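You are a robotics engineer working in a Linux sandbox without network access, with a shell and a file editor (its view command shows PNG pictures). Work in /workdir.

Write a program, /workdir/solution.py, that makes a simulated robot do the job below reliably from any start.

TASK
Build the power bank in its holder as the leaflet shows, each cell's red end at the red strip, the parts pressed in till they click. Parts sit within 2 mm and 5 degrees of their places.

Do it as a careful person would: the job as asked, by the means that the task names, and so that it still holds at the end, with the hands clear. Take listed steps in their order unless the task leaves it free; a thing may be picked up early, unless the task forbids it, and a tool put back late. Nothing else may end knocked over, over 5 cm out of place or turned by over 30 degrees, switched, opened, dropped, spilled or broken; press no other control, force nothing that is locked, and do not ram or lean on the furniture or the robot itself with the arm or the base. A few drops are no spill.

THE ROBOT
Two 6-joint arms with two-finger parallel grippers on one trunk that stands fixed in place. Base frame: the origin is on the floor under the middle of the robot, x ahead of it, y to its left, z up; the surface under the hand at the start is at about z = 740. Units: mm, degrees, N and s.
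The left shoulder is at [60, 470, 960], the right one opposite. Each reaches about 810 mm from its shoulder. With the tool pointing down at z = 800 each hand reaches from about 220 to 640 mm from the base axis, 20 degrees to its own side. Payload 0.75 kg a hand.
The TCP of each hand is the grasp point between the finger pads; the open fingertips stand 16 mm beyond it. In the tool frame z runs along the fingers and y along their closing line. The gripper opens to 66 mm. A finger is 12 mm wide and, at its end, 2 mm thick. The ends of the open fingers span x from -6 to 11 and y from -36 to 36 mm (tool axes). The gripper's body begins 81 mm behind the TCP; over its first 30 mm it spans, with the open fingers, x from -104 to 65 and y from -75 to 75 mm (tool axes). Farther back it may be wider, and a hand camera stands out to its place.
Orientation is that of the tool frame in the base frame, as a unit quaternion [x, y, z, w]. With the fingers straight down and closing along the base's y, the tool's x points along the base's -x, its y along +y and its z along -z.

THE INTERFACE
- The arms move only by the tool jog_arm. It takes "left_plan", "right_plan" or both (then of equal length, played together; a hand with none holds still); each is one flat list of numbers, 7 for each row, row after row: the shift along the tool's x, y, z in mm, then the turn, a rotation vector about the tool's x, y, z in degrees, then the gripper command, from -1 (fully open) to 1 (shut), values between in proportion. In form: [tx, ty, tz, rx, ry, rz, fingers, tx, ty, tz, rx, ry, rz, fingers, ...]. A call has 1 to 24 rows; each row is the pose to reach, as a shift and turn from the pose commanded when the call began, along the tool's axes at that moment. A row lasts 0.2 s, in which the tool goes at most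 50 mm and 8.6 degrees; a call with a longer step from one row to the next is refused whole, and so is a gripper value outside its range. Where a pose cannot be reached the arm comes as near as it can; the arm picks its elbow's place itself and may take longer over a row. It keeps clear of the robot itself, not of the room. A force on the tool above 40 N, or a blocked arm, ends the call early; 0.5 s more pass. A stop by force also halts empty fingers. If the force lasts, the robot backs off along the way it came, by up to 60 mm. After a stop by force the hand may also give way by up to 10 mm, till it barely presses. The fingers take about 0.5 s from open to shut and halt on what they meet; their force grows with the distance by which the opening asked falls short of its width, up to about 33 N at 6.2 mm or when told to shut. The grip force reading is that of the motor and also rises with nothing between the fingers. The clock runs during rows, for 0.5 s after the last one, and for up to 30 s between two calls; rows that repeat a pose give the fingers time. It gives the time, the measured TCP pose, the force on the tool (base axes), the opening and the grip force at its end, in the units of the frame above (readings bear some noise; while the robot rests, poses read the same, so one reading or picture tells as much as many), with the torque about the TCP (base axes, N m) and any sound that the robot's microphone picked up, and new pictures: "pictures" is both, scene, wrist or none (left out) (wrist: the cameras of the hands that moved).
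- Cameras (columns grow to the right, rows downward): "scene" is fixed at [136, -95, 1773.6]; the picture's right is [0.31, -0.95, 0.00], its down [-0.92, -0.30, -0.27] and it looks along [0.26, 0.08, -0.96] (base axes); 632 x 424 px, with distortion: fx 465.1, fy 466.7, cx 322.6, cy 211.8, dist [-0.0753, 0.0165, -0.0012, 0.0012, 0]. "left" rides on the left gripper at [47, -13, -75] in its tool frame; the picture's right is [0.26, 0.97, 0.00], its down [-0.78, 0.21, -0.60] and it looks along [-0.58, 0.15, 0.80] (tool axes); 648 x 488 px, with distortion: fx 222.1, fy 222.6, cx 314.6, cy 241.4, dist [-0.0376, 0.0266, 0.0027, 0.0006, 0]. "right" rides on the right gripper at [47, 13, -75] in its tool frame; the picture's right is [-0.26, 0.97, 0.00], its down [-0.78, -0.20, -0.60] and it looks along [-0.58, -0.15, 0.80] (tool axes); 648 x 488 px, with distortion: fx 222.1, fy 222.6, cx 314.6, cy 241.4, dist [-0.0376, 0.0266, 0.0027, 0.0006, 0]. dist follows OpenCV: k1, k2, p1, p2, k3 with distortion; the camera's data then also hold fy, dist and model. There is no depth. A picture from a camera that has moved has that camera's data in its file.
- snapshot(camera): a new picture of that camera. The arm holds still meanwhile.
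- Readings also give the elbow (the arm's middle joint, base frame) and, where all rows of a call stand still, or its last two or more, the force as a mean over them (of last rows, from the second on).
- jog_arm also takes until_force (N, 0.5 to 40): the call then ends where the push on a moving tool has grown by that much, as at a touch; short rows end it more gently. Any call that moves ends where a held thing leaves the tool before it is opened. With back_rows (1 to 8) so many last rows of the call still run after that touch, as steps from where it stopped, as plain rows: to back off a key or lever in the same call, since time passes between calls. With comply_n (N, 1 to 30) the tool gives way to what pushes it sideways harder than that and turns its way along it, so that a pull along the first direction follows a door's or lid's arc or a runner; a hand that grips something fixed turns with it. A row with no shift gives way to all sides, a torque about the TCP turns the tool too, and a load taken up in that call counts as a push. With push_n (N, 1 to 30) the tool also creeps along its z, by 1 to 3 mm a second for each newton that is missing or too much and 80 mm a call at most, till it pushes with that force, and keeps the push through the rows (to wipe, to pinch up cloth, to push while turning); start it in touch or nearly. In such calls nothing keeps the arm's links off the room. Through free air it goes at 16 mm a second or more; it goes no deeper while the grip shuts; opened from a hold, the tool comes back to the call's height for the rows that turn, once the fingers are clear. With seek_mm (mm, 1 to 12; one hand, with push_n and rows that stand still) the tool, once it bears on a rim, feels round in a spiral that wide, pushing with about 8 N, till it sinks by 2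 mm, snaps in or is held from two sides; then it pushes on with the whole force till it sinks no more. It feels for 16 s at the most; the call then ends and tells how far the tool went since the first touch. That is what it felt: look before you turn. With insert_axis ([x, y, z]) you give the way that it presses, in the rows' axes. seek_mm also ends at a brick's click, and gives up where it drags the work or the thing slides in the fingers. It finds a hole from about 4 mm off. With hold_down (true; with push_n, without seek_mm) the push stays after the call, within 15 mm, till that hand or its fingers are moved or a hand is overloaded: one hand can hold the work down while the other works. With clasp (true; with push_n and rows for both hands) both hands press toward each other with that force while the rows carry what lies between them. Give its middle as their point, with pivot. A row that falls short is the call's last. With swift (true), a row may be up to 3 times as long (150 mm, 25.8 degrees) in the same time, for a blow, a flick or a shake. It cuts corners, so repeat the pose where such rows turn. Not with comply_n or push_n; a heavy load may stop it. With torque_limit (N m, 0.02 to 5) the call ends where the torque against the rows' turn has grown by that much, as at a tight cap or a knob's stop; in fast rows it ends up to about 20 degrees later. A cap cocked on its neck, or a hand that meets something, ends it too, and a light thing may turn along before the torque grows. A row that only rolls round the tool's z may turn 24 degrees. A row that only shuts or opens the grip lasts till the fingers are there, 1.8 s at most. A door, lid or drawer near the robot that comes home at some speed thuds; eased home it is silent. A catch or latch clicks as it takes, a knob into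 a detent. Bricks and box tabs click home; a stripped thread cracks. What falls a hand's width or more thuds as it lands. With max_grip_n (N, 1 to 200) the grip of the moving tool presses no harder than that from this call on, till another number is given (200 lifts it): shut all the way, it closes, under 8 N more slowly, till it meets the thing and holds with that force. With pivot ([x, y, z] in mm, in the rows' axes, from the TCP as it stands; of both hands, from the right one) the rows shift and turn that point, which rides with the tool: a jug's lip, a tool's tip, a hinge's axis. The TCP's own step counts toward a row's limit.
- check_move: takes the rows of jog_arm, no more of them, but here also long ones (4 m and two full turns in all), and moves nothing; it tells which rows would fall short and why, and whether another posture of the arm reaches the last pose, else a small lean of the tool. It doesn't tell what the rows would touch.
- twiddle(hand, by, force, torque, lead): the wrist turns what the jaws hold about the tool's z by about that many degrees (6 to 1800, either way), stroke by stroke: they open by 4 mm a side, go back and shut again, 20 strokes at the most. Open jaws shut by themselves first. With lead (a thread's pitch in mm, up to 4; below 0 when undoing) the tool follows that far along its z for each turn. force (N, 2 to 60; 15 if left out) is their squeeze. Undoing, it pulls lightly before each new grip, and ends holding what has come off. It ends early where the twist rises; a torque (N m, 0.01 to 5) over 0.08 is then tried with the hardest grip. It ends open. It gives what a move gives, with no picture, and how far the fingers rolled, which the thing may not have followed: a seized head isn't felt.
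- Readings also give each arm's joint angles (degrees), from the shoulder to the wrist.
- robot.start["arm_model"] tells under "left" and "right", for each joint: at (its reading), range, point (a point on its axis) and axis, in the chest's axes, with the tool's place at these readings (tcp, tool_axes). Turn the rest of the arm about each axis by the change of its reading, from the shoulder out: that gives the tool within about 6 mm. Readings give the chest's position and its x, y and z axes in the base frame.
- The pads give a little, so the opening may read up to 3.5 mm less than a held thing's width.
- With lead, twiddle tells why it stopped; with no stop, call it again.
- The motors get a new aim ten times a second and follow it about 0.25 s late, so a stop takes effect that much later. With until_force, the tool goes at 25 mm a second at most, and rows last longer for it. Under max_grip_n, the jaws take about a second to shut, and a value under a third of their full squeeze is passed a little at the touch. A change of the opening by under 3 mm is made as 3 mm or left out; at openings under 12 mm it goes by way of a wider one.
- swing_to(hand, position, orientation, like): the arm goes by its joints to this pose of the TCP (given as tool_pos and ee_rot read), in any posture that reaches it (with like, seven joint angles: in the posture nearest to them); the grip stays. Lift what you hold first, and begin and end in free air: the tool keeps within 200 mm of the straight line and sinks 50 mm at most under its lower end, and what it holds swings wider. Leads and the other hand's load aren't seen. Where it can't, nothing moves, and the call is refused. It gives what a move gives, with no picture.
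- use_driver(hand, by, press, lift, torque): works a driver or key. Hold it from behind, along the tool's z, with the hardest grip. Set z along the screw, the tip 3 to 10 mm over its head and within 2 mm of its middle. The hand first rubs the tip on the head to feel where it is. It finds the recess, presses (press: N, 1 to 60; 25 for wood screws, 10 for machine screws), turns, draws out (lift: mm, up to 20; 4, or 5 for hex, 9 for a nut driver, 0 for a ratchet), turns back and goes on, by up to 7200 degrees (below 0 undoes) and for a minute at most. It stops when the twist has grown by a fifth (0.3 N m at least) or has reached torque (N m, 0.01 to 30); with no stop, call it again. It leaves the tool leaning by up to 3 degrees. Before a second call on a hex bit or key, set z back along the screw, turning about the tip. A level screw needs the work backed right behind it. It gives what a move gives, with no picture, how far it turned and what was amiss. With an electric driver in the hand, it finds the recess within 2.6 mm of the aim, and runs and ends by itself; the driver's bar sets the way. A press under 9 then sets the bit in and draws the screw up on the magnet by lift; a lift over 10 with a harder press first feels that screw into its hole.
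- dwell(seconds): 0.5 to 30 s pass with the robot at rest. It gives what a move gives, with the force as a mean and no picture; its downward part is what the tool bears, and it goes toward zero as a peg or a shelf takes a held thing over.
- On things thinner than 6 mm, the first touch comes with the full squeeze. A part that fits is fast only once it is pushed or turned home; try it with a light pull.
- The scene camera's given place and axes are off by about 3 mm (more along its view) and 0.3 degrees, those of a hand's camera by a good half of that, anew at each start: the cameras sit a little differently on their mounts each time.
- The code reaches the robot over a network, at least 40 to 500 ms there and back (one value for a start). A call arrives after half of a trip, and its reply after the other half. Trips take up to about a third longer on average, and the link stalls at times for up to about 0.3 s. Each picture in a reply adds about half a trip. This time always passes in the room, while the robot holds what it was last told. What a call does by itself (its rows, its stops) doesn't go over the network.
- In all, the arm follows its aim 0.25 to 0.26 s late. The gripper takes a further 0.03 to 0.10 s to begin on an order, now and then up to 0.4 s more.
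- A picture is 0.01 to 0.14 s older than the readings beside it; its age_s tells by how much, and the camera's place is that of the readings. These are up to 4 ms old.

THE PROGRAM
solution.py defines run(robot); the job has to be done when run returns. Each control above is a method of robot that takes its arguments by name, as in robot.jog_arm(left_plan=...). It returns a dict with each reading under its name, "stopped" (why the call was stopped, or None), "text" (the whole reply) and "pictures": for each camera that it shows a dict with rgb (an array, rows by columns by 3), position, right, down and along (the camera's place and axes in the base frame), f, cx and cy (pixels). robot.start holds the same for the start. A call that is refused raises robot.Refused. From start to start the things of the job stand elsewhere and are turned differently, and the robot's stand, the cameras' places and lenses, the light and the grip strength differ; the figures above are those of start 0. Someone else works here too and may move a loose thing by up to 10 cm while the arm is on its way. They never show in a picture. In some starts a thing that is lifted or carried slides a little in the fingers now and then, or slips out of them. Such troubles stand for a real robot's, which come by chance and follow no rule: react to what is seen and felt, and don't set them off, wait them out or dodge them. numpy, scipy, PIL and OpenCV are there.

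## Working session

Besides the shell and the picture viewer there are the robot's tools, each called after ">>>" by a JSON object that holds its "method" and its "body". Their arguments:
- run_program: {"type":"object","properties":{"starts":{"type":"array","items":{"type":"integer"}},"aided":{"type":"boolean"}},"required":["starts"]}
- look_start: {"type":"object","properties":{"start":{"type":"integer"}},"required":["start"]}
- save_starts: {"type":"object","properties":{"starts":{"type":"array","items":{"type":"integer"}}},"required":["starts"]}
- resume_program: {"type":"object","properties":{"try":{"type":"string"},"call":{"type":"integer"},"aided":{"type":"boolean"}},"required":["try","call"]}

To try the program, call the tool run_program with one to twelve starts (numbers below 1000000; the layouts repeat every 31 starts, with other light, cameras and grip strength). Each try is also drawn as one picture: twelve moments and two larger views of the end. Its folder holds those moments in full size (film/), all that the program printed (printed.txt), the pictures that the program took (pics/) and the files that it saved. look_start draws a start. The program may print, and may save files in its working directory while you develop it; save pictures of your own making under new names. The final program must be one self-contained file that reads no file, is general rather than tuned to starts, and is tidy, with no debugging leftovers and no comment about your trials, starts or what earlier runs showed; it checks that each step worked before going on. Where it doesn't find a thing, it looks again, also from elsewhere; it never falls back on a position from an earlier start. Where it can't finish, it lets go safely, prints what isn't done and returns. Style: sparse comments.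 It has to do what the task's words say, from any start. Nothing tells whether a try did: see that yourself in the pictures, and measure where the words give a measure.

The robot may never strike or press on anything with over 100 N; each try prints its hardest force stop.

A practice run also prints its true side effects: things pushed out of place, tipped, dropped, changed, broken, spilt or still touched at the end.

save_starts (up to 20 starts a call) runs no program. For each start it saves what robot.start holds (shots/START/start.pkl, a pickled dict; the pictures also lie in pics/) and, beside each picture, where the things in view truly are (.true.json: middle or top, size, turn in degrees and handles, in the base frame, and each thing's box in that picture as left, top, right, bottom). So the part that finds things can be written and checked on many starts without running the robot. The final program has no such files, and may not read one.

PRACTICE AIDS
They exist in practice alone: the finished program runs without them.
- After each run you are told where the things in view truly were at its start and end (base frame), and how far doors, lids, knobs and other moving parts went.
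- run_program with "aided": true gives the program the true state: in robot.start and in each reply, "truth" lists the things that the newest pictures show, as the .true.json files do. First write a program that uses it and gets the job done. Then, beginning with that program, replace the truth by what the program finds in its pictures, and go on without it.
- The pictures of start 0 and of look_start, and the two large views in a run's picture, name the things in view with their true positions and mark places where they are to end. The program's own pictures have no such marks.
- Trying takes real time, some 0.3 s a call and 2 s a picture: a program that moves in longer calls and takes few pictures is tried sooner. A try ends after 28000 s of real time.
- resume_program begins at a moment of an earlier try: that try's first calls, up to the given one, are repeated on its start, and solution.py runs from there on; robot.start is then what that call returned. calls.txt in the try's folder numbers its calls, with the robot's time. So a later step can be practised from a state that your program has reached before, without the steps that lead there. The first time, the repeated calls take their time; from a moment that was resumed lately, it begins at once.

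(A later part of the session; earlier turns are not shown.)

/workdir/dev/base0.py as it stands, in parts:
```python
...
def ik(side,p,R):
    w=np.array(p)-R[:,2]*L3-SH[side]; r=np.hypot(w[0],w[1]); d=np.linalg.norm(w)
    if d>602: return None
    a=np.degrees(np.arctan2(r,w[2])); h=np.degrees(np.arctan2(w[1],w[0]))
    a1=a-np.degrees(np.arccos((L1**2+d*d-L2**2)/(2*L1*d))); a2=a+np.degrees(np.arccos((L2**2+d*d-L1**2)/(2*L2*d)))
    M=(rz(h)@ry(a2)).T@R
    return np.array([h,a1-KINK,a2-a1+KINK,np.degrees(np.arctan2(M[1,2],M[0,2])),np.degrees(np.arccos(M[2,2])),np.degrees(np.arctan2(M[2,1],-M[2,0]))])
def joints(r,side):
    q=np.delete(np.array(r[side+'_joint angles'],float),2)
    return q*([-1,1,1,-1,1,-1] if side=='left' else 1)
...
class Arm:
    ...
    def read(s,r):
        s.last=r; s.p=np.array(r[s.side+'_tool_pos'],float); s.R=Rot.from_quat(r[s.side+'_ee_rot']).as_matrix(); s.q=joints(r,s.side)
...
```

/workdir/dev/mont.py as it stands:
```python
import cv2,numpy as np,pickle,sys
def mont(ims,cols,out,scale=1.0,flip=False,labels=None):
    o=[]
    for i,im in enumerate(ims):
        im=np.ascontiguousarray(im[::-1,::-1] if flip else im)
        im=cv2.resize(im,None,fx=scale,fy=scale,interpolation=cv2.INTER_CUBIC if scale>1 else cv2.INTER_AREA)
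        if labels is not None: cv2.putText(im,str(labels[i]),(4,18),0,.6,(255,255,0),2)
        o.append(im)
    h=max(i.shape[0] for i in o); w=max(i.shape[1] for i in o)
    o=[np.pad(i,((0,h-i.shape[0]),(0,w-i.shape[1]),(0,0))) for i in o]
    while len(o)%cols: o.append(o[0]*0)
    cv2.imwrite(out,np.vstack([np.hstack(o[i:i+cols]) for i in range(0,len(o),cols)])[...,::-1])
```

>>> {"method": "run_program", "body": {"starts": [4], "aided": true}}

```text
start 4: the program ran to its end; ended at 290 s after 86 calls; force stops 0; side effects: none; picture: runs/006_start4/film.png
truly, at the start (base frame, mm): red contact strip middle [578.0, 300.0, 754.0], turned -90.0 degrees; white contact strip middle [532.0, 300.0, 754.0], turned -90.0 degrees; protection board middle [516.0, -134.0, 754.0], turned -88.0 degrees; round cell middle [331.0, 357.0, 757.0], turned -126.0 degrees; round cell middle [270.0, 395.0, 749.0], turned 2.0 degrees; round cell middle [296.0, 255.0, 753.0], turned -65.0 degrees; round cell middle [489.0, 370.0, 756.0], turned -39.0 degrees; round cell middle [453.0, 300.0, 755.0], turned -90.0 degrees; round cell middle [435.0, 204.0, 754.0], turned 168.0 degrees; charger board middle [493.0, -219.0, 759.0], turned -91.0 degrees; charge gauge middle [390.0, 98.0, 745.0], turned 4.0 degrees; power button middle [583.0, -81.0, 744.0], turned -124.0 degrees; torch module middle [370.0, -163.0, 751.0], turned 30.0 degrees; upper shell middle [312.0, 98.0, 767.0], turned -92.0 degrees; parts board middle [446.0, -173.0, 747.0], turned -88.0 degrees; lower shell middle [485.0, 65.0, 762.0], turned -90.0 degrees
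truly, at the end (base frame, mm): red contact strip middle [578.0, 300.0, 754.0], turned -90.0 degrees; white contact strip middle [532.0, 300.0, 754.0], turned -90.0 degrees; protection board middle [513.0, -148.0, 754.0], turned -91.0 degrees; round cell middle [331.0, 357.0, 757.0], turned -126.0 degrees; round cell middle [296.0, 255.0, 753.0], turned -65.0 degrees; round cell middle [489.0, 370.0, 756.0], turned -39.0 degrees; round cell middle [423.0, 300.0, 755.0], turned -90.0 degrees; round cell middle [435.0, 204.0, 754.0], turned 168.0 degrees; charger board middle [485.0, -230.0, 759.0], turned -94.0 degrees; charge gauge middle [390.0, 98.0, 745.0], turned 4.0 degrees; power button middle [583.0, -81.0, 744.0], turned -124.0 degrees; torch module middle [366.0, -168.0, 751.0], turned 27.0 degrees; upper shell middle [306.0, 94.0, 767.0], turned -95.0 degrees; lower shell middle [485.0, 65.0, 762.0], turned -90.0 degrees; parts board middle [460.0, 300.0, 746.0], turned -90.0 degrees; parts board middle [440.0, -182.0, 747.0], turned -91.0 degrees
[485, 60, 765] 35 90 -> [-3.38375703  1.07922801  1.5593569 ] 156.7
46 [312, 30, 773] 10 0 -> [ 1.18460059 -3.31626868 -5.85283066] 160.7
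47 [312, 30, 773] 10 -90 -> [ 4.3468523  -0.02268508 -2.81634889] 164.3
48 [312, 30, 773] 10 -170 -> [-0.96744198  1.95713519 -2.70624817] 167.7
50 [312, 30, 773] 10 90 -> [-2.01302442  1.27869279  4.18365111] 176.3
51 [ 450. -150.  950.] 20 0 -> [ 0.3  2.9 -4.7] 179.6
53 [ 560. -100.  950.] 60 170 -> [-2.5  4.7  7.5] 186.9
54 [690. -40. 950.] 80 172 -> [-5.5  3.4 -3.5] 189.1
55 [665.   0. 950.] 80 172 -> [-0.9  0.9 -1.5] 190.9
56 [ 560. -100.  950.] 60 170 -> [-0.8  2.8 -8.3] 193.3
STOP None ['row 2 (row 2: joint 4 at its end (1 is at the shoulder); short by 15.0 mm and 6.0 degrees)']
57 [ 300. -350. 1000.] 0 0 -> [262.3 250.3 -30.2] 194.7
58 [555, 300, 755] 0 0 -> [-2.7866751   0.57219145  1.6       ] 197.8
59 [555, 300, 755] 0 60 -> [ 2.12610402  2.42211676 -4.2       ] 200.8
60 [555, 300, 755] 0 120 -> [ 0.71277912  1.94992531 -7.3       ] 203.9
61 [555, 300, 755] 0 170 -> [-1.0828052  -3.33468163 -4.7       ] 206.7
63 [555, 300, 755] 0 -60 -> [-3.01277912 -1.84992531  1.2       ] 214.6
64 [555, 300, 755] 0 -120 -> [-1.92610402 -1.82211676 -8.7       ] 217.6
65 [453, 300, 755] 0 0 -> [ 0.6218896   1.27017498 -6.5       ] 222.0
66 [453, 300, 755] 0 60 -> [1.94921719 1.93356426 0.1       ] 225.0
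67 [453, 300, 755] 0 120 -> [ 1.4273276   0.66338928 -0.6       ] 228.0
68 [453, 300, 755] 0 170 -> [ 1.92808794 -2.01609696  2.1       ] 230.8
70 [453, 300, 755] 0 -60 -> [-0.4273276  -2.06338928  2.8       ] 238.7
71 [453, 300, 755] 0 -120 -> [ 1.25078281 -2.53356426  0.1       ] 241.7
72 [485, 120, 765] 15 0 -> [0.63428758 2.33646905 1.04514737] 246.5
73 [485, 120, 765] 15 -45 -> [-1.37694956 -1.72040124 -1.8967892 ] 249.1
74 [485, 120, 765] 15 -90 -> [ 0.13348856 -1.02329384 -3.06666218] 251.7
75 [485, 120, 765] 15 -135 -> [ 2.56781356  2.29567619 -4.43653516] 254.2
76 [485, 120, 765] 15 -170 -> [ 2.32966299  2.90839258 -4.91779216] 256.6
78 [485, 120, 765] 15 45 -> [1.71330863 3.79634084 2.2032108 ] 264.1
79 [485, 120, 765] 15 90 -> [ 3.04763362  3.11531087 -3.06666218] 266.7
80 [485, 120, 765] 15 135 -> [ 1.25807174  0.71241827 -4.63653516] 269.4
81 [312, 170, 773] 0 0 -> [ 4.36807914  2.85704865 -4.6       ] 273.9
82 [312, 170, 773] 0 -90 -> [ 1.34295135 -0.83192086 -0.6       ] 277.6
83 [312, 170, 773] 0 -170 -> [4.00457299 0.64238779 0.7       ] 281.0
85 [312, 170, 773] 0 90 -> [1.75704865 3.83192086 1.9       ] 289.6
```

```bash
cd /workdir; cat > /tmp/m.py <<'E'
import sys; sys.path.insert(0,'/workdir/dev')
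from mont import *
log=pickle.load(open('runs/006_start4/log.pkl','rb'))
g=lambda i:list(log[i]['pictures'].values())[0]['rgb']
mont([g(i) for i in (54,55)],2,'v/a.png',1.5,False,(54,55))
print([i for i in range(len(log)) if log[i]['pictures']])
I=[1,2,3,4,6,7]
mont([g(i)[100:340,200:440] for i in I]+[g(i)[100:340,200:440] for i in (8,9,10,11,13,14)],4,'v/b.png',2,True,I+[8,9,10,11,13,14])
for r in log[::6]:
    print([(t['name'][:5],t['centre']) for t in r.get('truth',[]) if t['name'] in('charger board','upper shell')])
E
python3 /tmp/m.py
```

```text
[0, 1, 2, 3, 4, 6, 7, 8, 9, 10, 11, 13, 14, 15, 16, 17, 19, 20, 21, 22, 23, 25, 26, 27, 28, 29, 31, 32, 33, 34, 35, 36, 38, 39, 40, 41, 42, 43, 45, 46, 47, 48, 50, 51, 53, 54, 55, 56, 58, 59, 60, 61, 63, 64, 65, 66, 67, 68, 70, 71, 72, 73, 74, 75, 76, 78, 79, 80, 81, 82, 83, 85]
[('charg', [493.0, -219.0, 759.0]), ('upper', [312.0, 98.0, 767.0])]
[('charg', [493.0, -219.0, 759.0]), ('upper', [312.0, 98.0, 767.0])]
[('charg', [493.0, -219.0, 759.0]), ('upper', [312.0, 98.0, 767.0])]
[('charg', [493.0, -219.0, 759.0]), ('upper', [312.0, 98.0, 767.0])]
[('charg', [485.0, -230.0, 759.0]), ('upper', [312.0, 98.0, 767.0])]
[('charg', [485.0, -230.0, 759.0]), ('upper', [306.0, 94.0, 767.0])]
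[('charg', [485.0, -230.0, 759.0]), ('upper', [306.0, 94.0, 767.0])]
[('charg', [485.0, -230.0, 759.0]), ('upper', [306.0, 94.0, 767.0])]
[('charg', [485.0, -230.0, 759.0]), ('upper', [306.0, 94.0, 767.0])]
[('charg', [485.0, -230.0, 759.0]), ('upper', [306.0, 94.0, 767.0])]
[('charg', [485.0, -230.0, 759.0]), ('upper', [306.0, 94.0, 767.0])]
[('charg', [485.0, -230.0, 759.0]), ('upper', [306.0, 94.0, 767.0])]
[('charg', [485.0, -230.0, 759.0]), ('upper', [306.0, 94.0, 767.0])]
[('charg', [485.0, -230.0, 759.0]), ('upper', [306.0, 94.0, 767.0])]
[('charg', [485.0, -230.0, 759.0]), ('upper', [306.0, 94.0, 767.0])]
```

View /workdir/v/a.png

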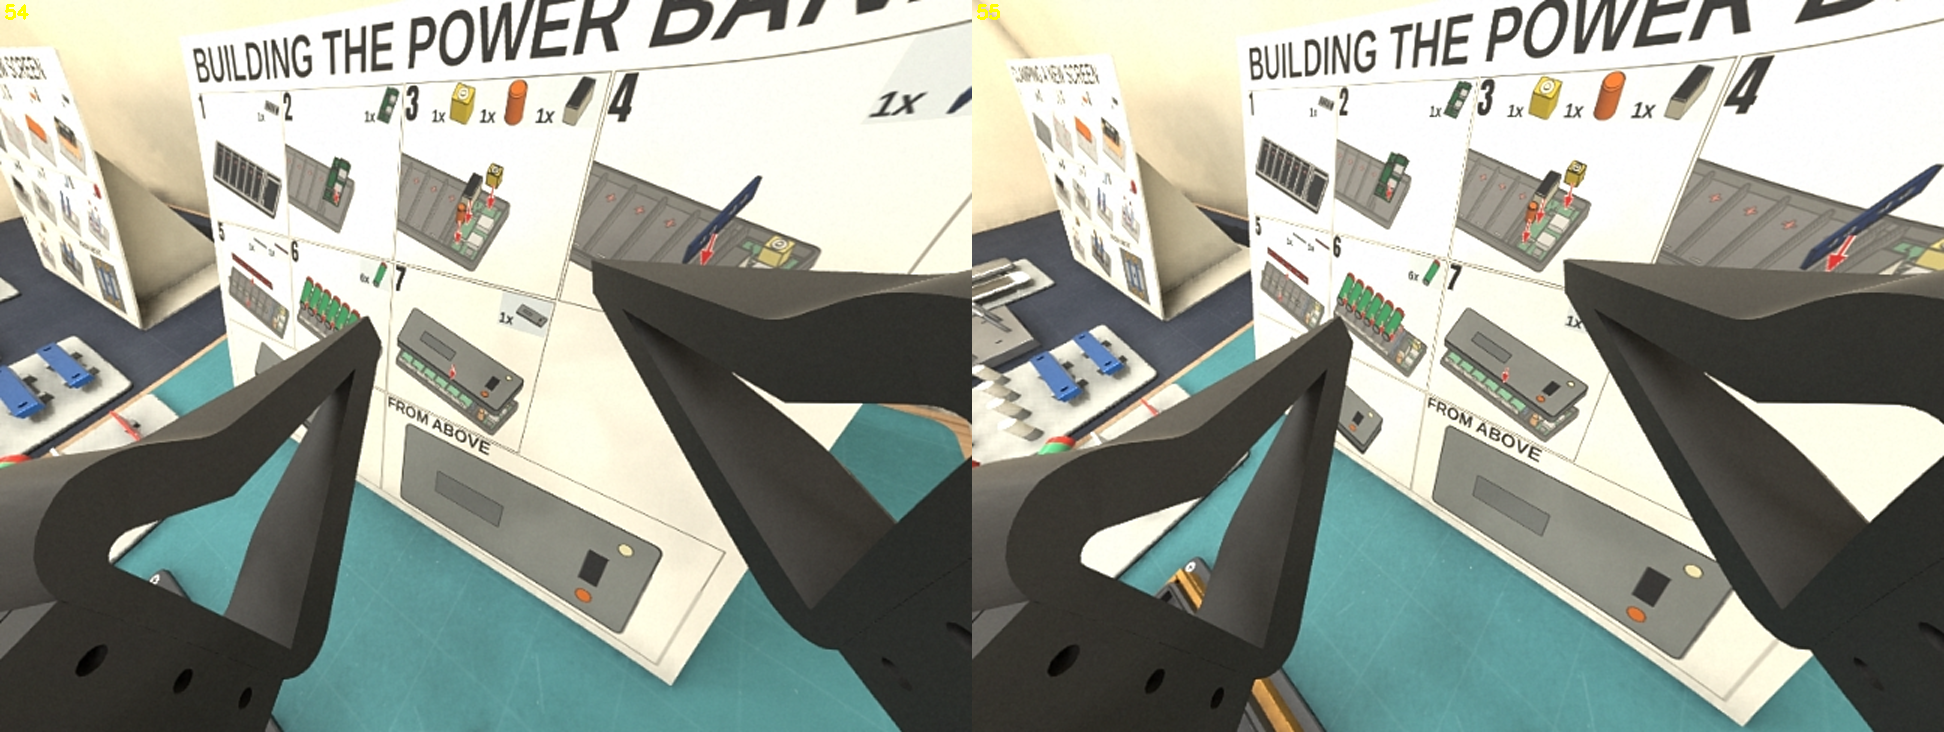

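View /workdir/v/b.png

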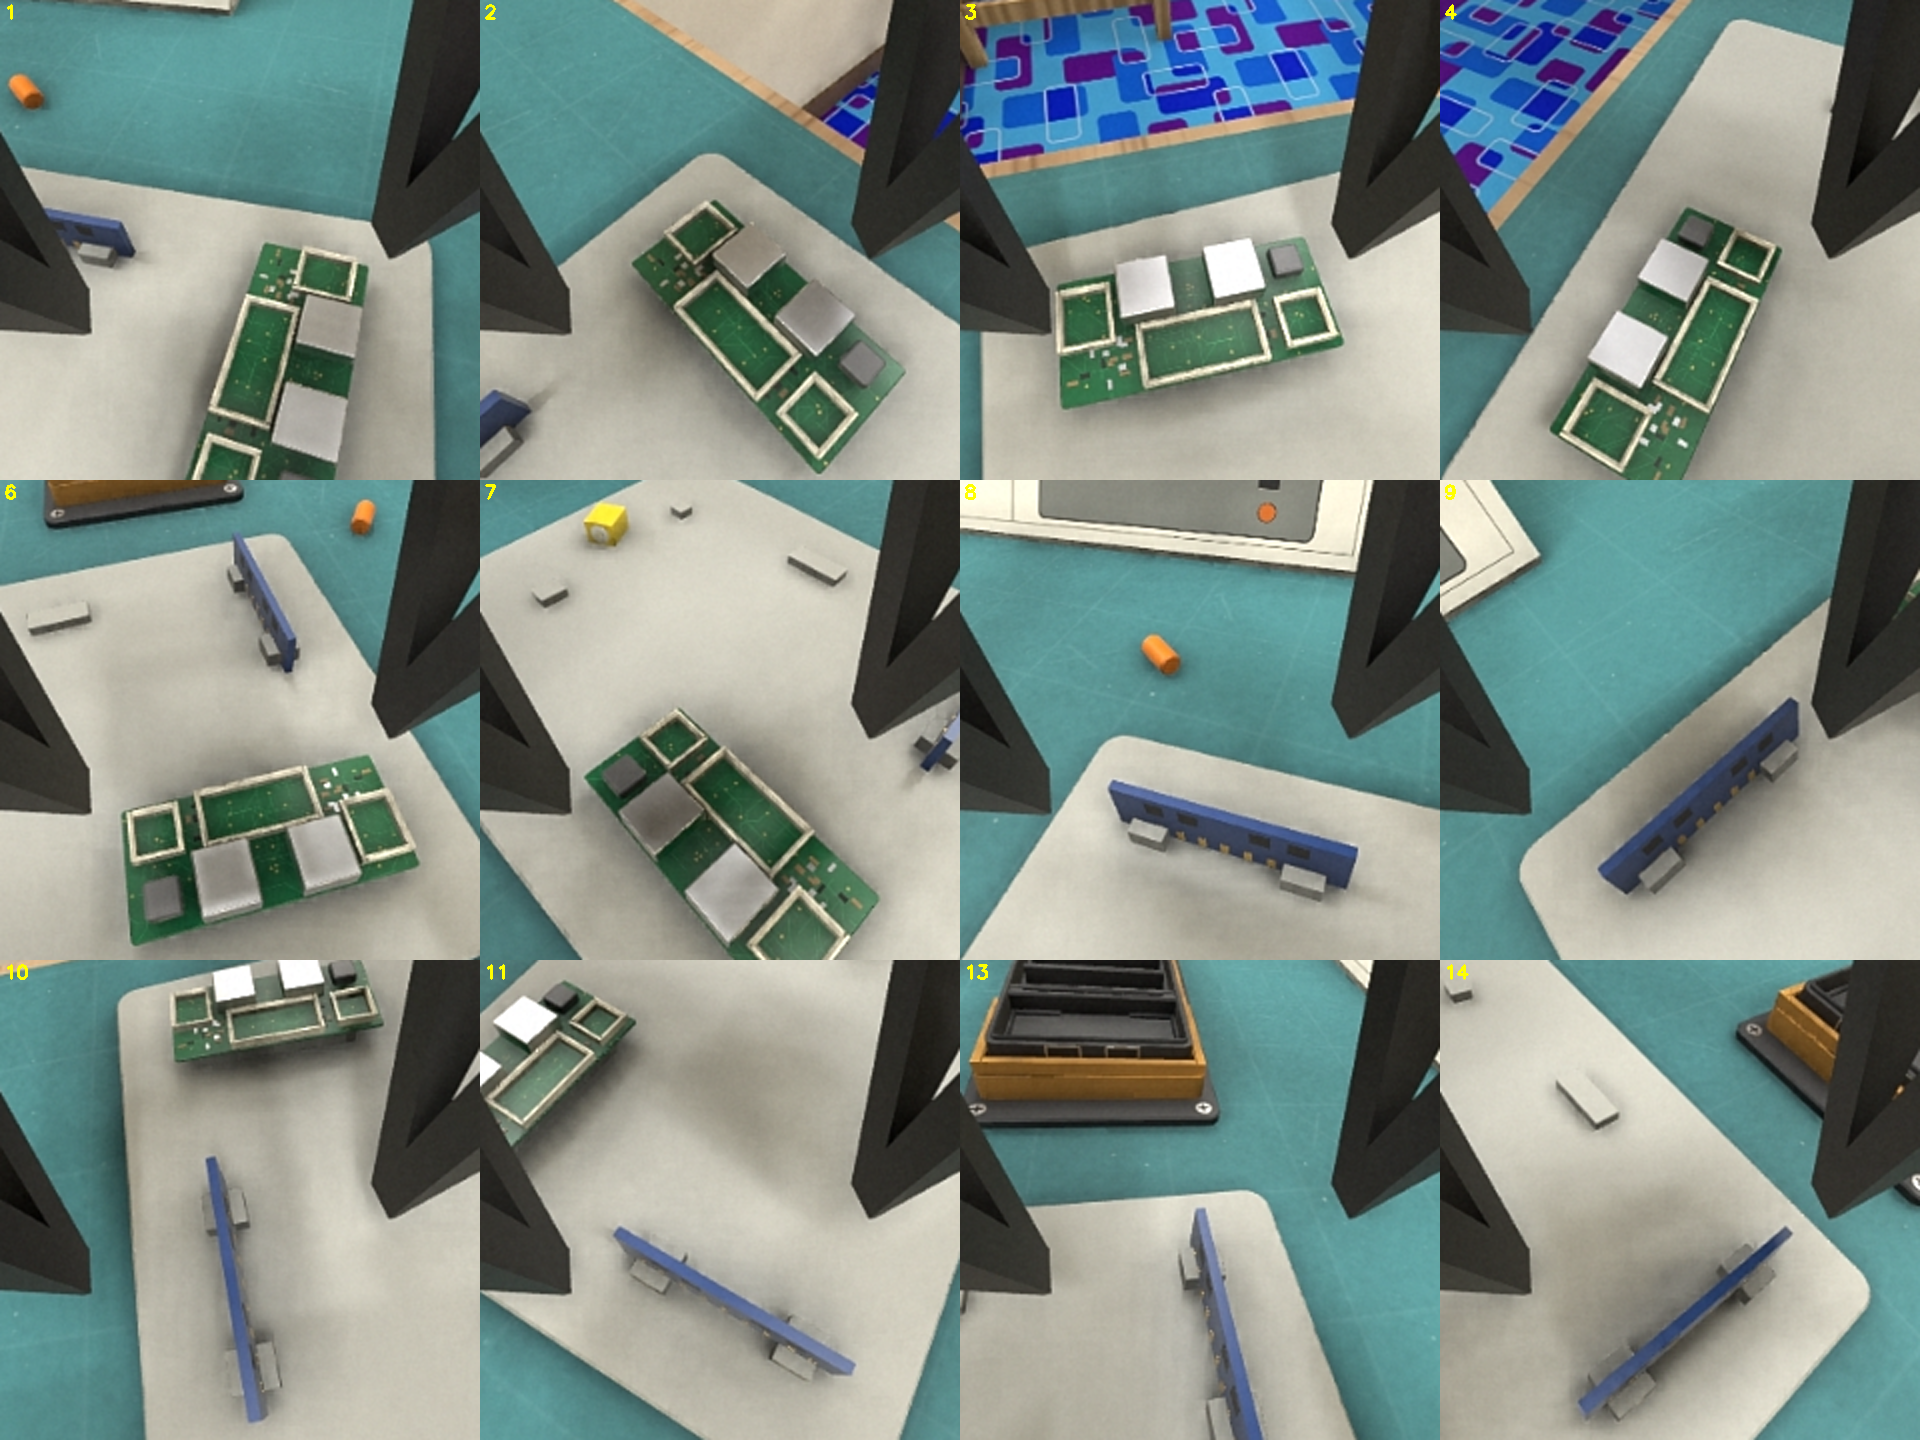

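```bash
cd /workdir; cat > /tmp/m.py <<'E'
import sys; sys.path.insert(0,'/workdir/dev')
from mont import *
log=pickle.load(open('runs/006_start4/log.pkl','rb'))
g=lambda i:list(log[i]['pictures'].values())[0]['rgb']
I=[15,16,17,19,20,21,22,23,25,27,28,29,31]
mont([g(i)[160:280,260:380] for i in I]+[g(55)[::-1,::-1][40:160,360:480][::-1,::-1], g(54)[20:140,280:400][::-1,::-1]],5,'v/a.png',3,True,I+[0,0])
I=[32,33,34,35,36,38,39,40]
mont([g(i)[40:340,100:500] for i in I[:6]],3,'v/b.png',1.6,True,I)
E
python3 /tmp/m.py
```

```text
(no output)
```

View /workdir/v/a.png

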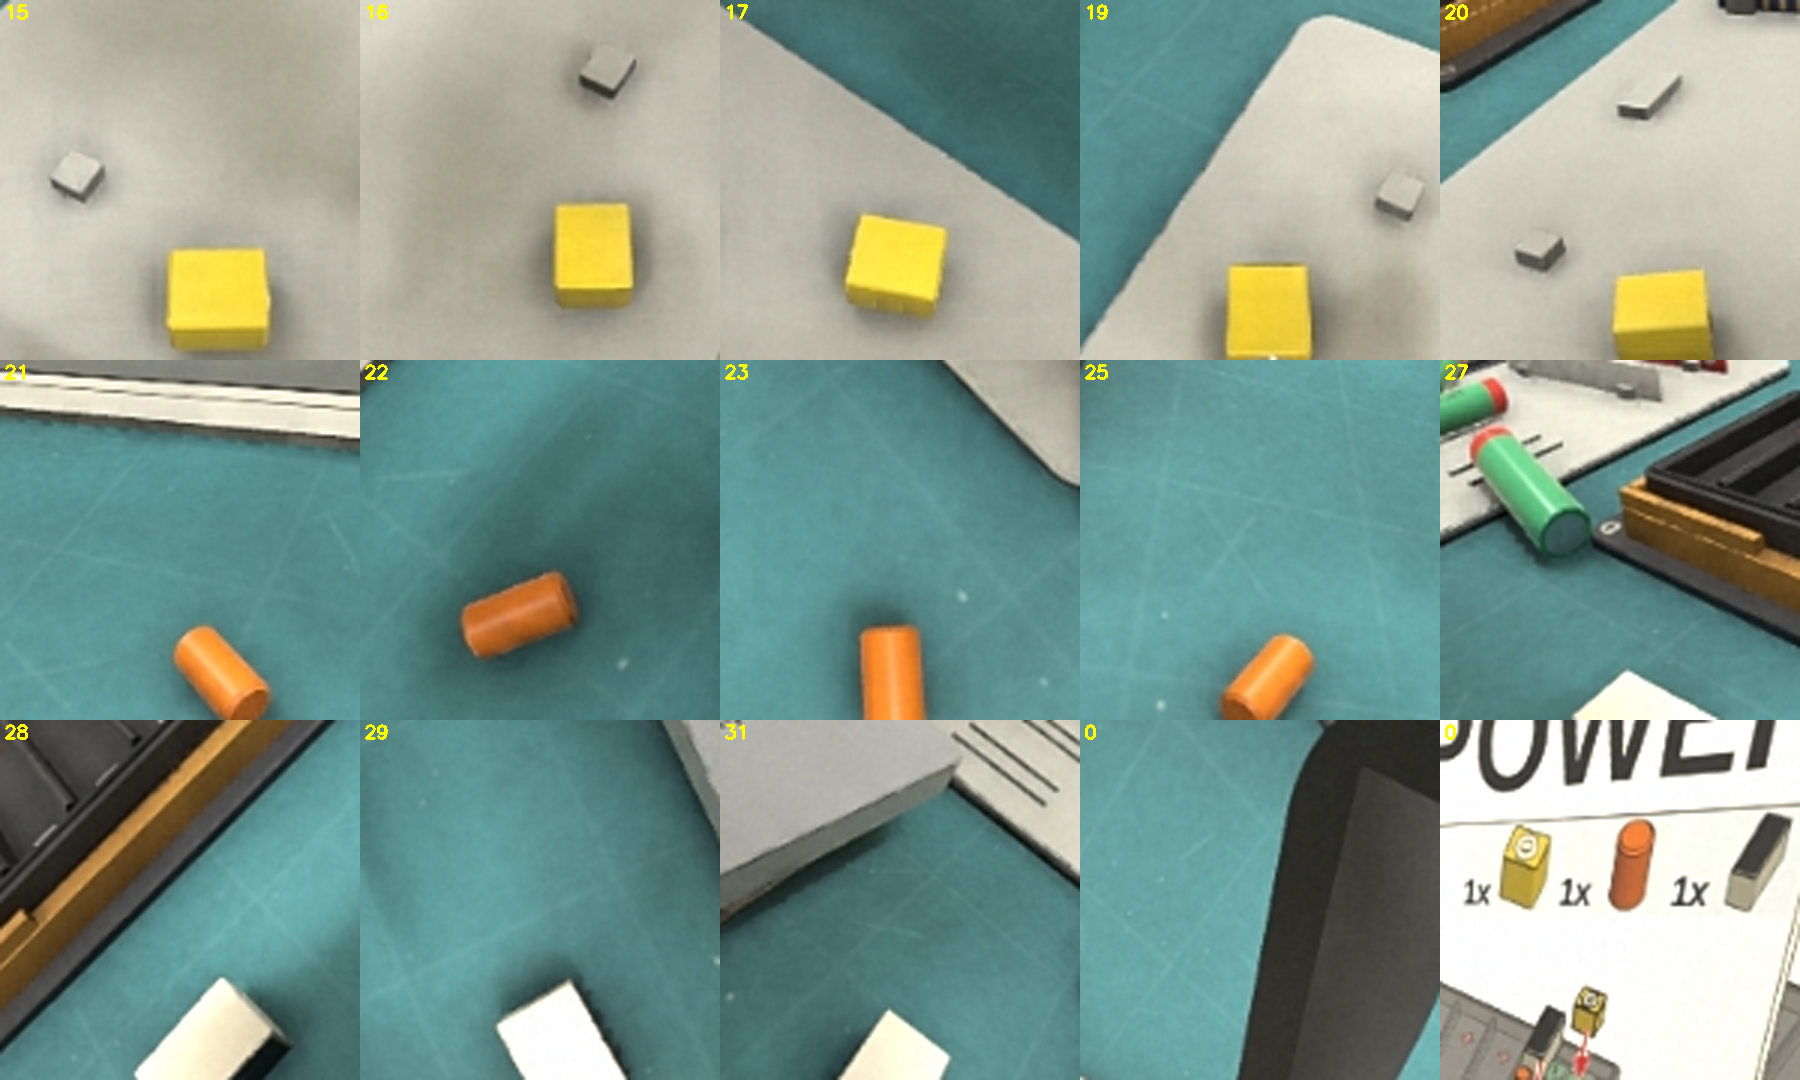

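View /workdir/v/b.png

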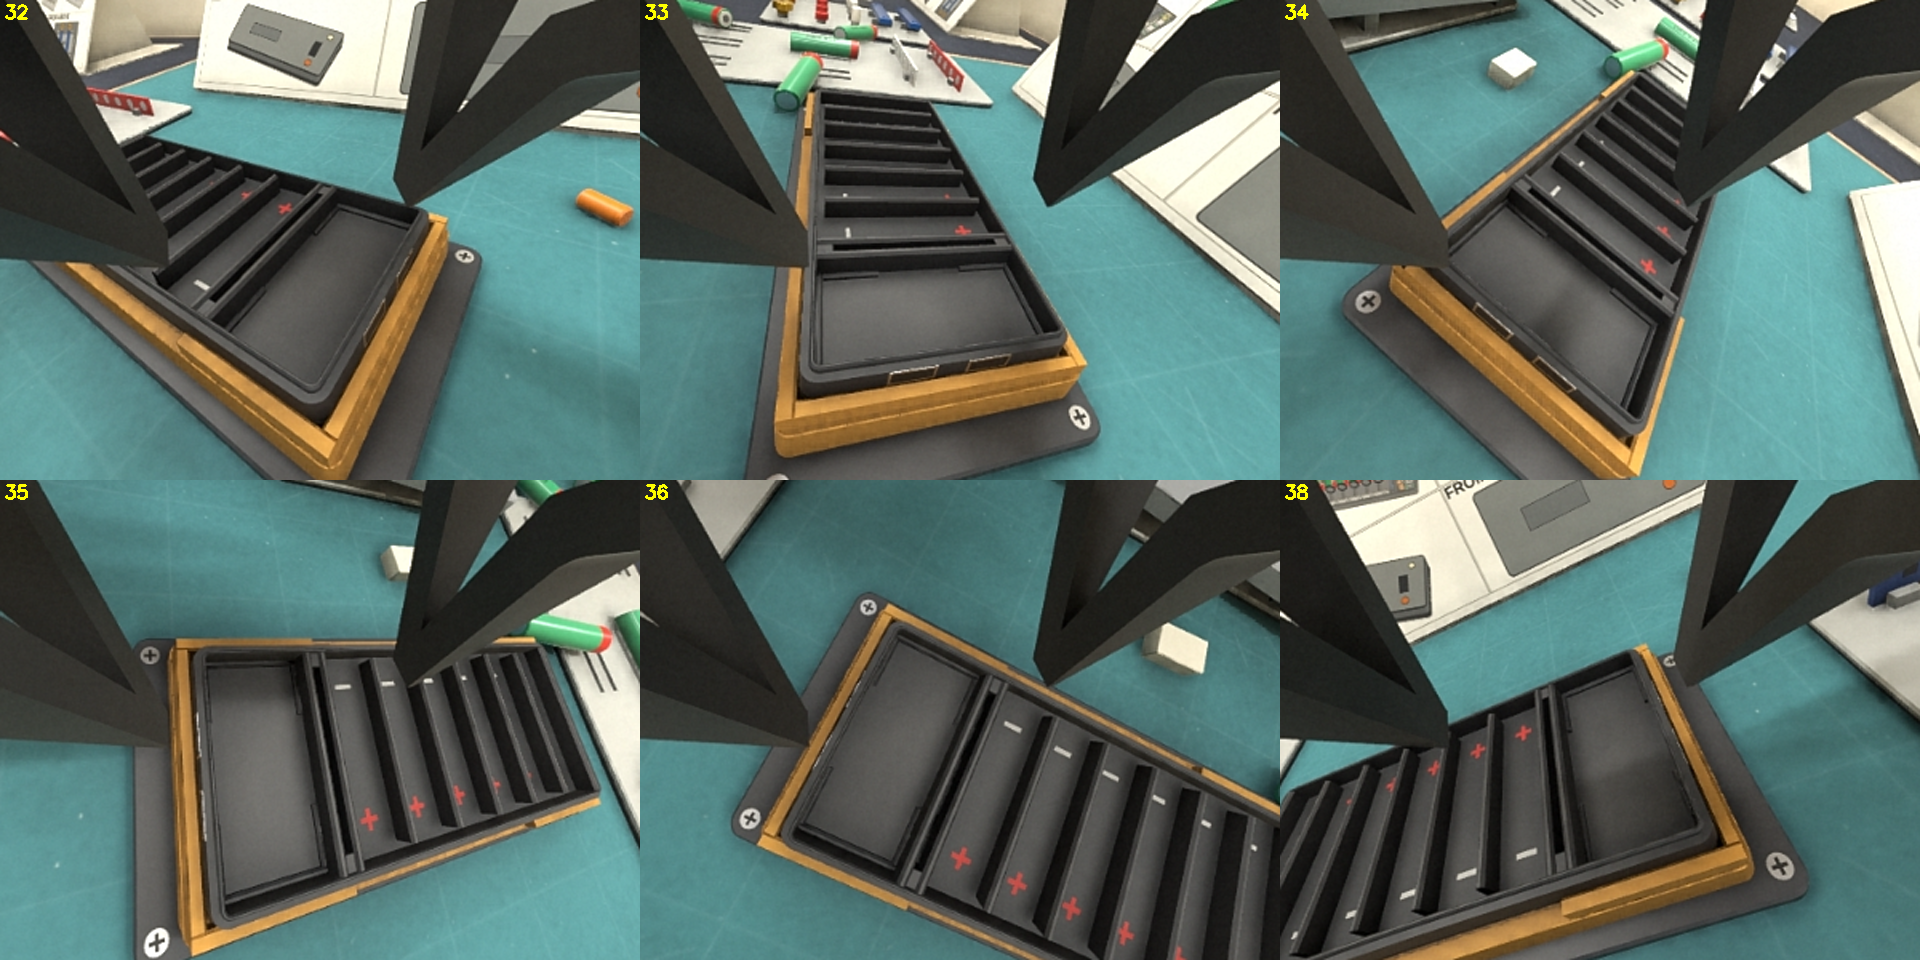

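```bash
cd /workdir; cat > /tmp/m.py <<'E'
import sys; sys.path.insert(0,'/workdir/dev')
from mont import *
log=pickle.load(open('runs/006_start4/log.pkl','rb'))
g=lambda i:list(log[i]['pictures'].values())[0]['rgb']
I=[58,60,61,63,65,68,74,76,79,46,48,82]
mont([g(i)[20:340,100:500] for i in I],4,'v/a.png',1.2,True,I)
E
python3 /tmp/m.py
```

```text
(no output)
```

View /workdir/v/a.png

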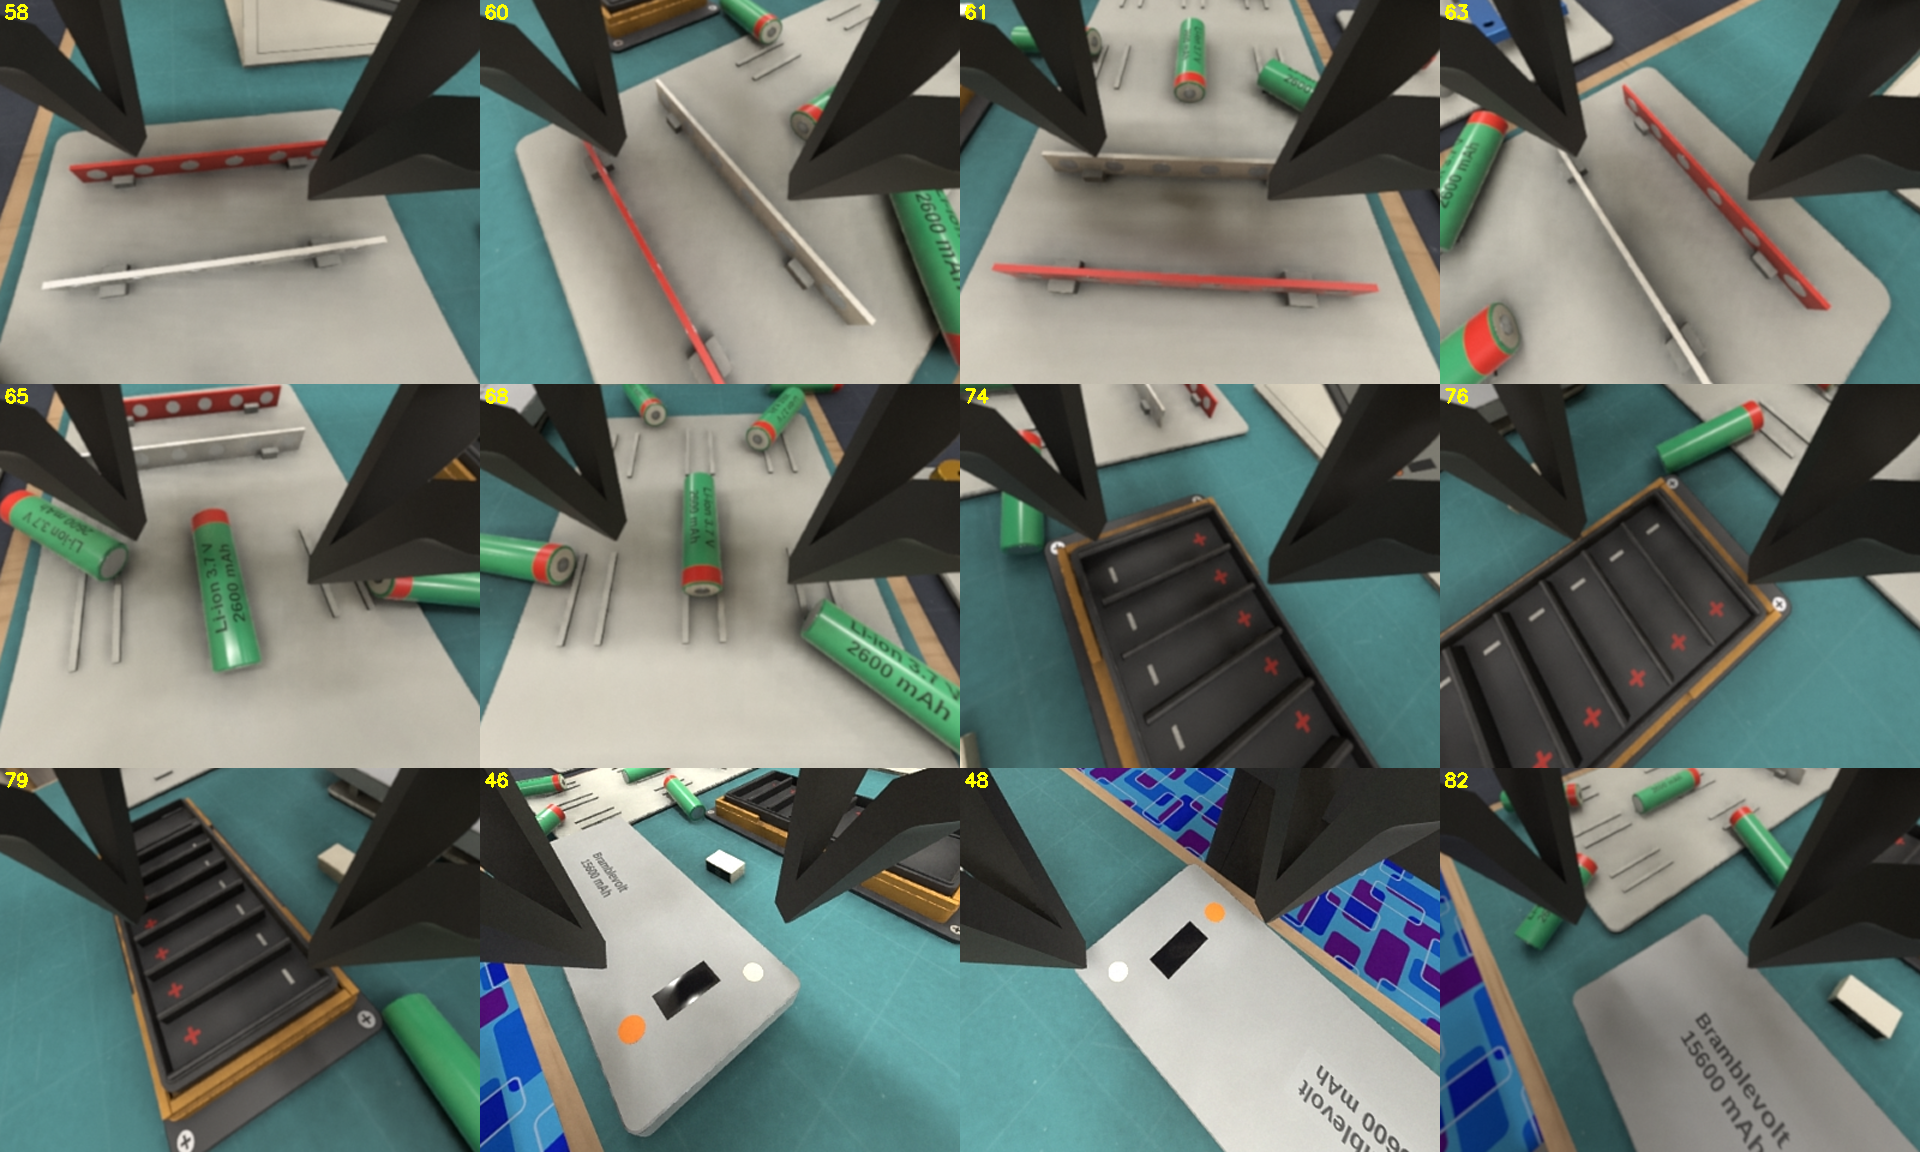

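```bash
cd /workdir; cat > dev/cam0.py <<'E'
import numpy as np, cv2
class Cam:
    def __init__(s,pic):
        s.rgb=pic['rgb']; s.p=np.array(pic['position'],float); R=np.c_[pic['right'],pic['down'],pic['along']]
        u,_,v=np.linalg.svd(R); s.R=u@v
        s.K=np.array([[pic['f'],0,pic['cx']],[0,pic.get('fy',pic['f']),pic['cy']],[0,0,1]]); s.d=np.array(pic['dist'],float)
    def proj(s,P):
        X=(np.asarray(P,float)-s.p)@s.R; x=X[...,0]/X[...,2]; y=X[...,1]/X[...,2]; r=x*x+y*y; k1,k2,p1,p2,k3=s.d
        g=1+r*(k1+r*(k2+r*k3))
        return np.stack([(x*g+2*p1*x*y+p2*(r+2*x*x))*s.K[0,0]+s.K[0,2],(y*g+p1*(r+2*y*y)+2*p2*x*y)*s.K[1,1]+s.K[1,2]],-1)
    def ray(s,uv):
        n=cv2.undistortPoints(np.asarray(uv,float).reshape(-1,1,2),s.K,s.d)[:,0]
        return np.c_[n,np.ones(len(n))]@s.R.T
    def hit(s,uv,z):
        d=s.ray(uv); return s.p+d*((z-s.p[2])/d[:,2])[:,None]
    def ortho(s,o,ex,ey,w,h,res):
        u,v=np.meshgrid((np.arange(w*res)-(w*res-1)/2)/res,(np.arange(h*res)-(h*res-1)/2)/res)
        P=np.array(o,float)+u[...,None]*np.array(ex)+v[...,None]*np.array(ey)
        m=s.proj(P).astype(np.float32); m[((P-s.p)@s.R)[...,2]<5]=-9
        return cv2.remap(s.rgb,m,None,cv2.INTER_CUBIC)
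E
cat > /tmp/m.py <<'E'
import sys; sys.path.insert(0,'/workdir/dev')
from mont import *; from cam0 import *
log=pickle.load(open('runs/006_start4/log.pkl','rb'))
g=lambda i:Cam(list(log[i]['pictures'].values())[0])
I=[35,36,38,40,42,43,45,75,76,80,79,72]
ims=[]
for i in I:
    im=g(i).ortho([485,65,758],[0,-1,0],[-1,0,0],260,140,2)
    cv2.rectangle(im,(260-184,140-78),(260+184,140+78),(255,255,0),1); ims.append(im)
mont(ims,3,'v/a.png',1,False,I)
E
python3 /tmp/m.py
```

```text
(no output)
```

View /workdir/v/a.png

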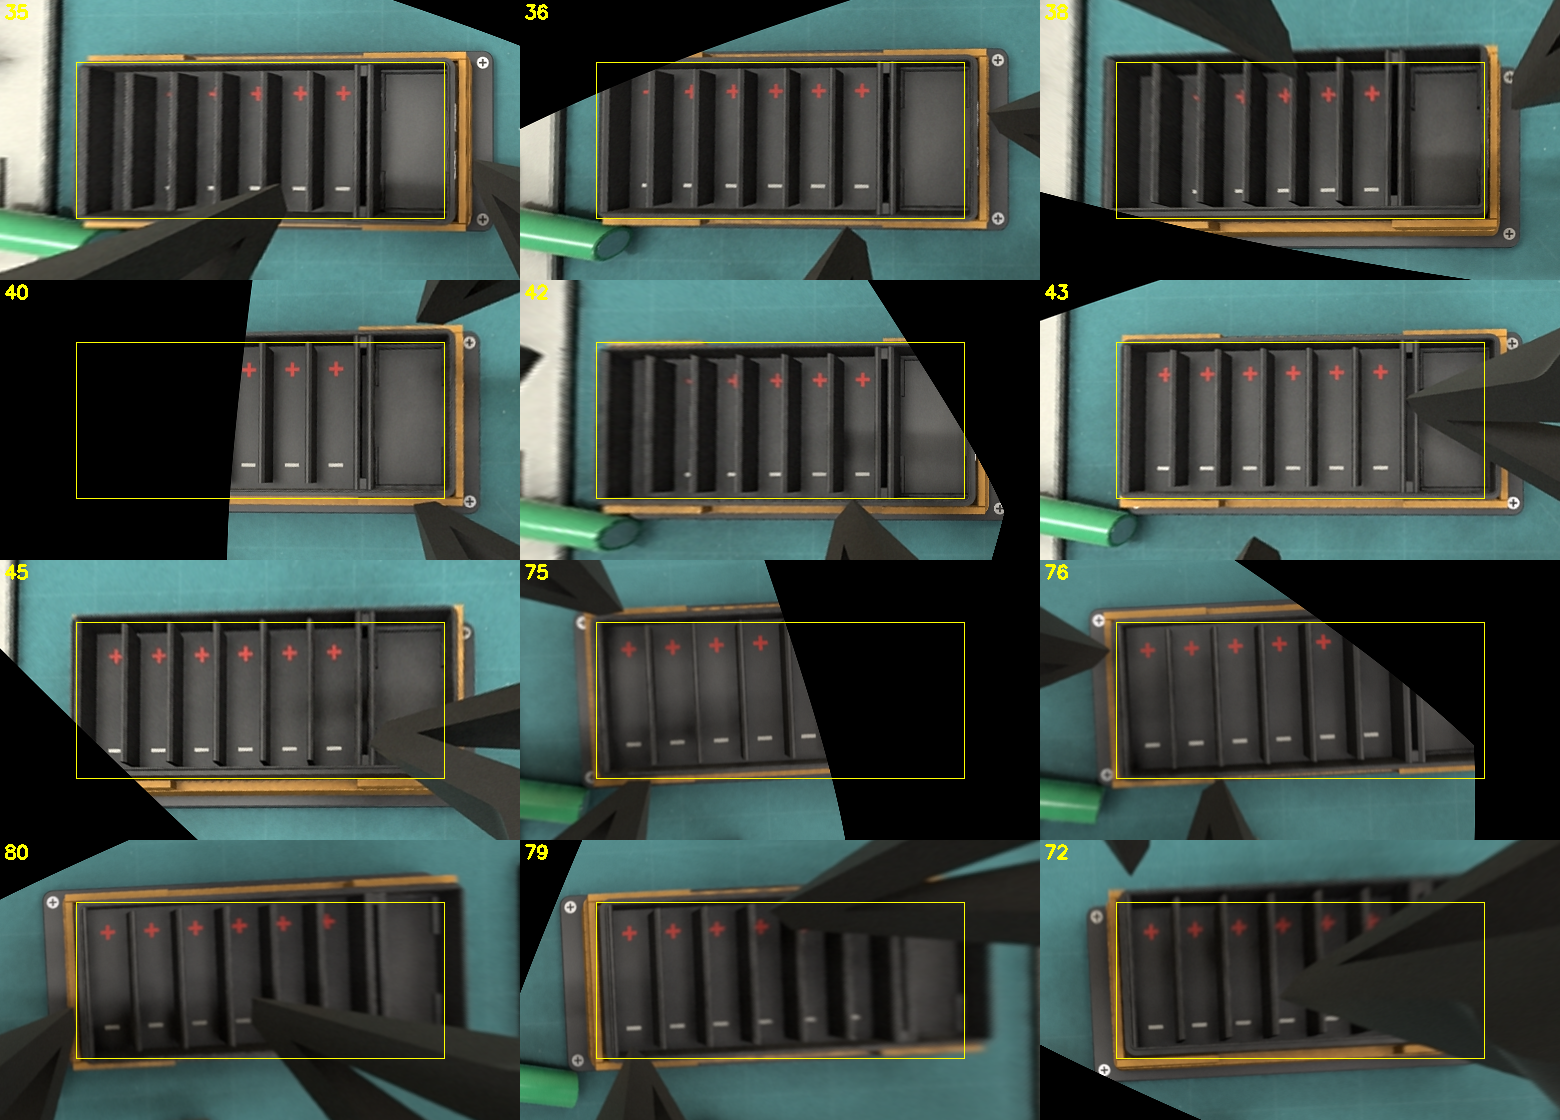

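```bash
cd /workdir; cat > /tmp/t.py <<'E'
exec(open('/workdir/dev/base0.py').read())
np.set_printoptions(precision=2,suppress=True,linewidth=200)
log=pickle.load(open('runs/006_start4/log.pkl','rb'))
prev={}
for i,r in enumerate(log[:52]):
    s=r['side']; qc=ik(s,r['cp'],r['cR']); q=joints(r,s)
    q2=ik(s,r[s+'_tool_pos'],Rot.from_quat(r[s+'_ee_rot']).as_matrix())
    if s in prev and r['pictures'] and i%2==0: print(i,'q',q.round(0),'dq',(qc-prev[s]).round(0),'err',q-qc,'F',r[s+'_wrist_force'])
    prev[s]=qc
E
python3 /tmp/t.py
```

```text
2 q [29. 44. 76.  1. 61. 58.] dq [-1. -1.  3.  0. -1. 59.] err [ 0.56  0.68 -0.85  0.7   0.47 -0.44] F [7.4, 4.7, 0.1]
4 q [ 30.  40.  83.   1.  57. 169.] dq [ 1. -1.  2. -0. -1. 51.] err [-0.19  0.5  -0.99  0.7   0.29 -0.49] F [4.9, 2.4, 0.1]
6 q [ 31.  42.  78.   0.  60. -58.] dq [  0.   1.  -1.   0.  -0. -33.] err [-0.26 -0.52  0.65  0.5  -0.13  0.44] F [-10.3, -6.9, 2.1]
8 q [36. 49. 65.  0. 56. -0.] dq [  5.   9. -17.   0.  -2. 118.] err [-0.28 -0.27  0.41  0.5   0.07 -0.5 ] F [-7.8, -7.9, 1.3]
10 q [ 35.  46.  73.   1.  52. 118.] dq [-0. -3.  6.  0. -3. 60.] err [ 0.25  0.91 -0.67  0.78  0.46 -0.69] F [9.6, 7.3, -2.6]
14 q [  38.   46.   73.    0.   52. -118.] dq [  0.  -3.   6.  -0.  -3. -60.] err [-0.22  0.71 -0.27  0.52  0.16  0.29] F [6.4, 5.4, -3.3]
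16 q [44. 33. 98.  0. 48. 88.] dq [-1. -1.  3. -0. -1. 89.] err [ 0.19 -0.05 -0.82  0.3   0.27 -0.49] F [2.5, 3.1, 0.3]
20 q [ 45.  24. 121.   1.  10.  -1.] dq [ -1.  -9.  22.   0. -38.  89.] err [ 0.28  0.42 -0.46  0.8   0.24 -0.8 ] F [6.2, 5.3, -4.9]
22 q [36. 61. 48.  1. 52. 68.] dq [-1. -2.  4.  0. -2. 69.] err [ 0.3   1.26 -0.41  0.59  0.35 -0.77] F [8.1, 6.4, -4.1]
26 q [47. 37. 74.  0. 50. -0.] dq [ 10. -24.  26.   0.  -2.  69.] err [-0.22  1.11  0.    0.1  -0.32 -0.5 ] F [11.5, 10.8, -1.4]
28 q [59. 50. 66.  0. 36. 79.] dq [-1. -1.  3.  1. -2. 78.] err [ 0.21  0.49 -0.6  -0.45  0.4   0.22] F [2.9, 5.3, -2.4]
32 q [48. 49. 66.  0. 41. -1.] dq [-13.  -1.  -1.   1.   5.  78.] err [ 0.32  0.48  0.49  0.4  -0.07 -0.7 ] F [9.2, 11.2, -2.6]
34 q [ 49.  48.  68.  -1.  39. -88.] dq [  0.  -1.   3.  -0.  -2. -45.] err [-0.26  0.51 -0.42  0.13  0.4   0.15] F [7.8, 9.2, -2.2]
36 q [  48.   46.   72.   -0.   37. -169.] dq [ -1.  -0.   1.   0.  -1. -36.] err [ 0.43  0.44 -0.44  0.04 -0.    0.32] F [5.8, 8.0, -0.8]
38 q [47. 48. 66.  1. 41. 43.] dq [-0.  1. -0.  0. -0. 16.] err [ 0.28 -0.29  0.19  0.61  0.3  -0.74] F [-7.9, -7.6, 2.6]
40 q [ 47.  47.  71.   1.  38. 133.] dq [ 0. -1.  3. -0. -2. 45.] err [ 0.09  0.78 -0.76  0.46  0.58 -0.77] F [3.7, 4.6, -2.0]
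42 q [ 52.  47.  70.  -1.  28. -88.] dq [  1.  -1.   3.  -1.  -2. -88.] err [-0.47  0.52 -0.79  0.45  0.66 -0.39] F [5.6, 7.1, -0.9]
46 q [63. 45. 69. -0. 57.  1.] dq [ 13.  -2.  -2.  -1.  29. -88.] err [-0.15  0.61 -0.15 -0.3   0.53  0.6 ] F [-3.0, -6.8, -2.1]
48 q [  64.   41.   76.   -0.   53. -170.] dq [ -1.  -2.   4.   0.  -2. -81.] err [ 0.25  0.77 -0.86 -0.26  0.49  0.18] F [1.8, 7.2, -0.7]
50 q [62. 42. 73.  0. 55. 88.] dq [-0.  1. -1.  0. -1. 65.] err [ 0.26 -0.31 -0.19 -0.04  0.4  -0.47] F [-3.7, -5.4, 3.0]
```

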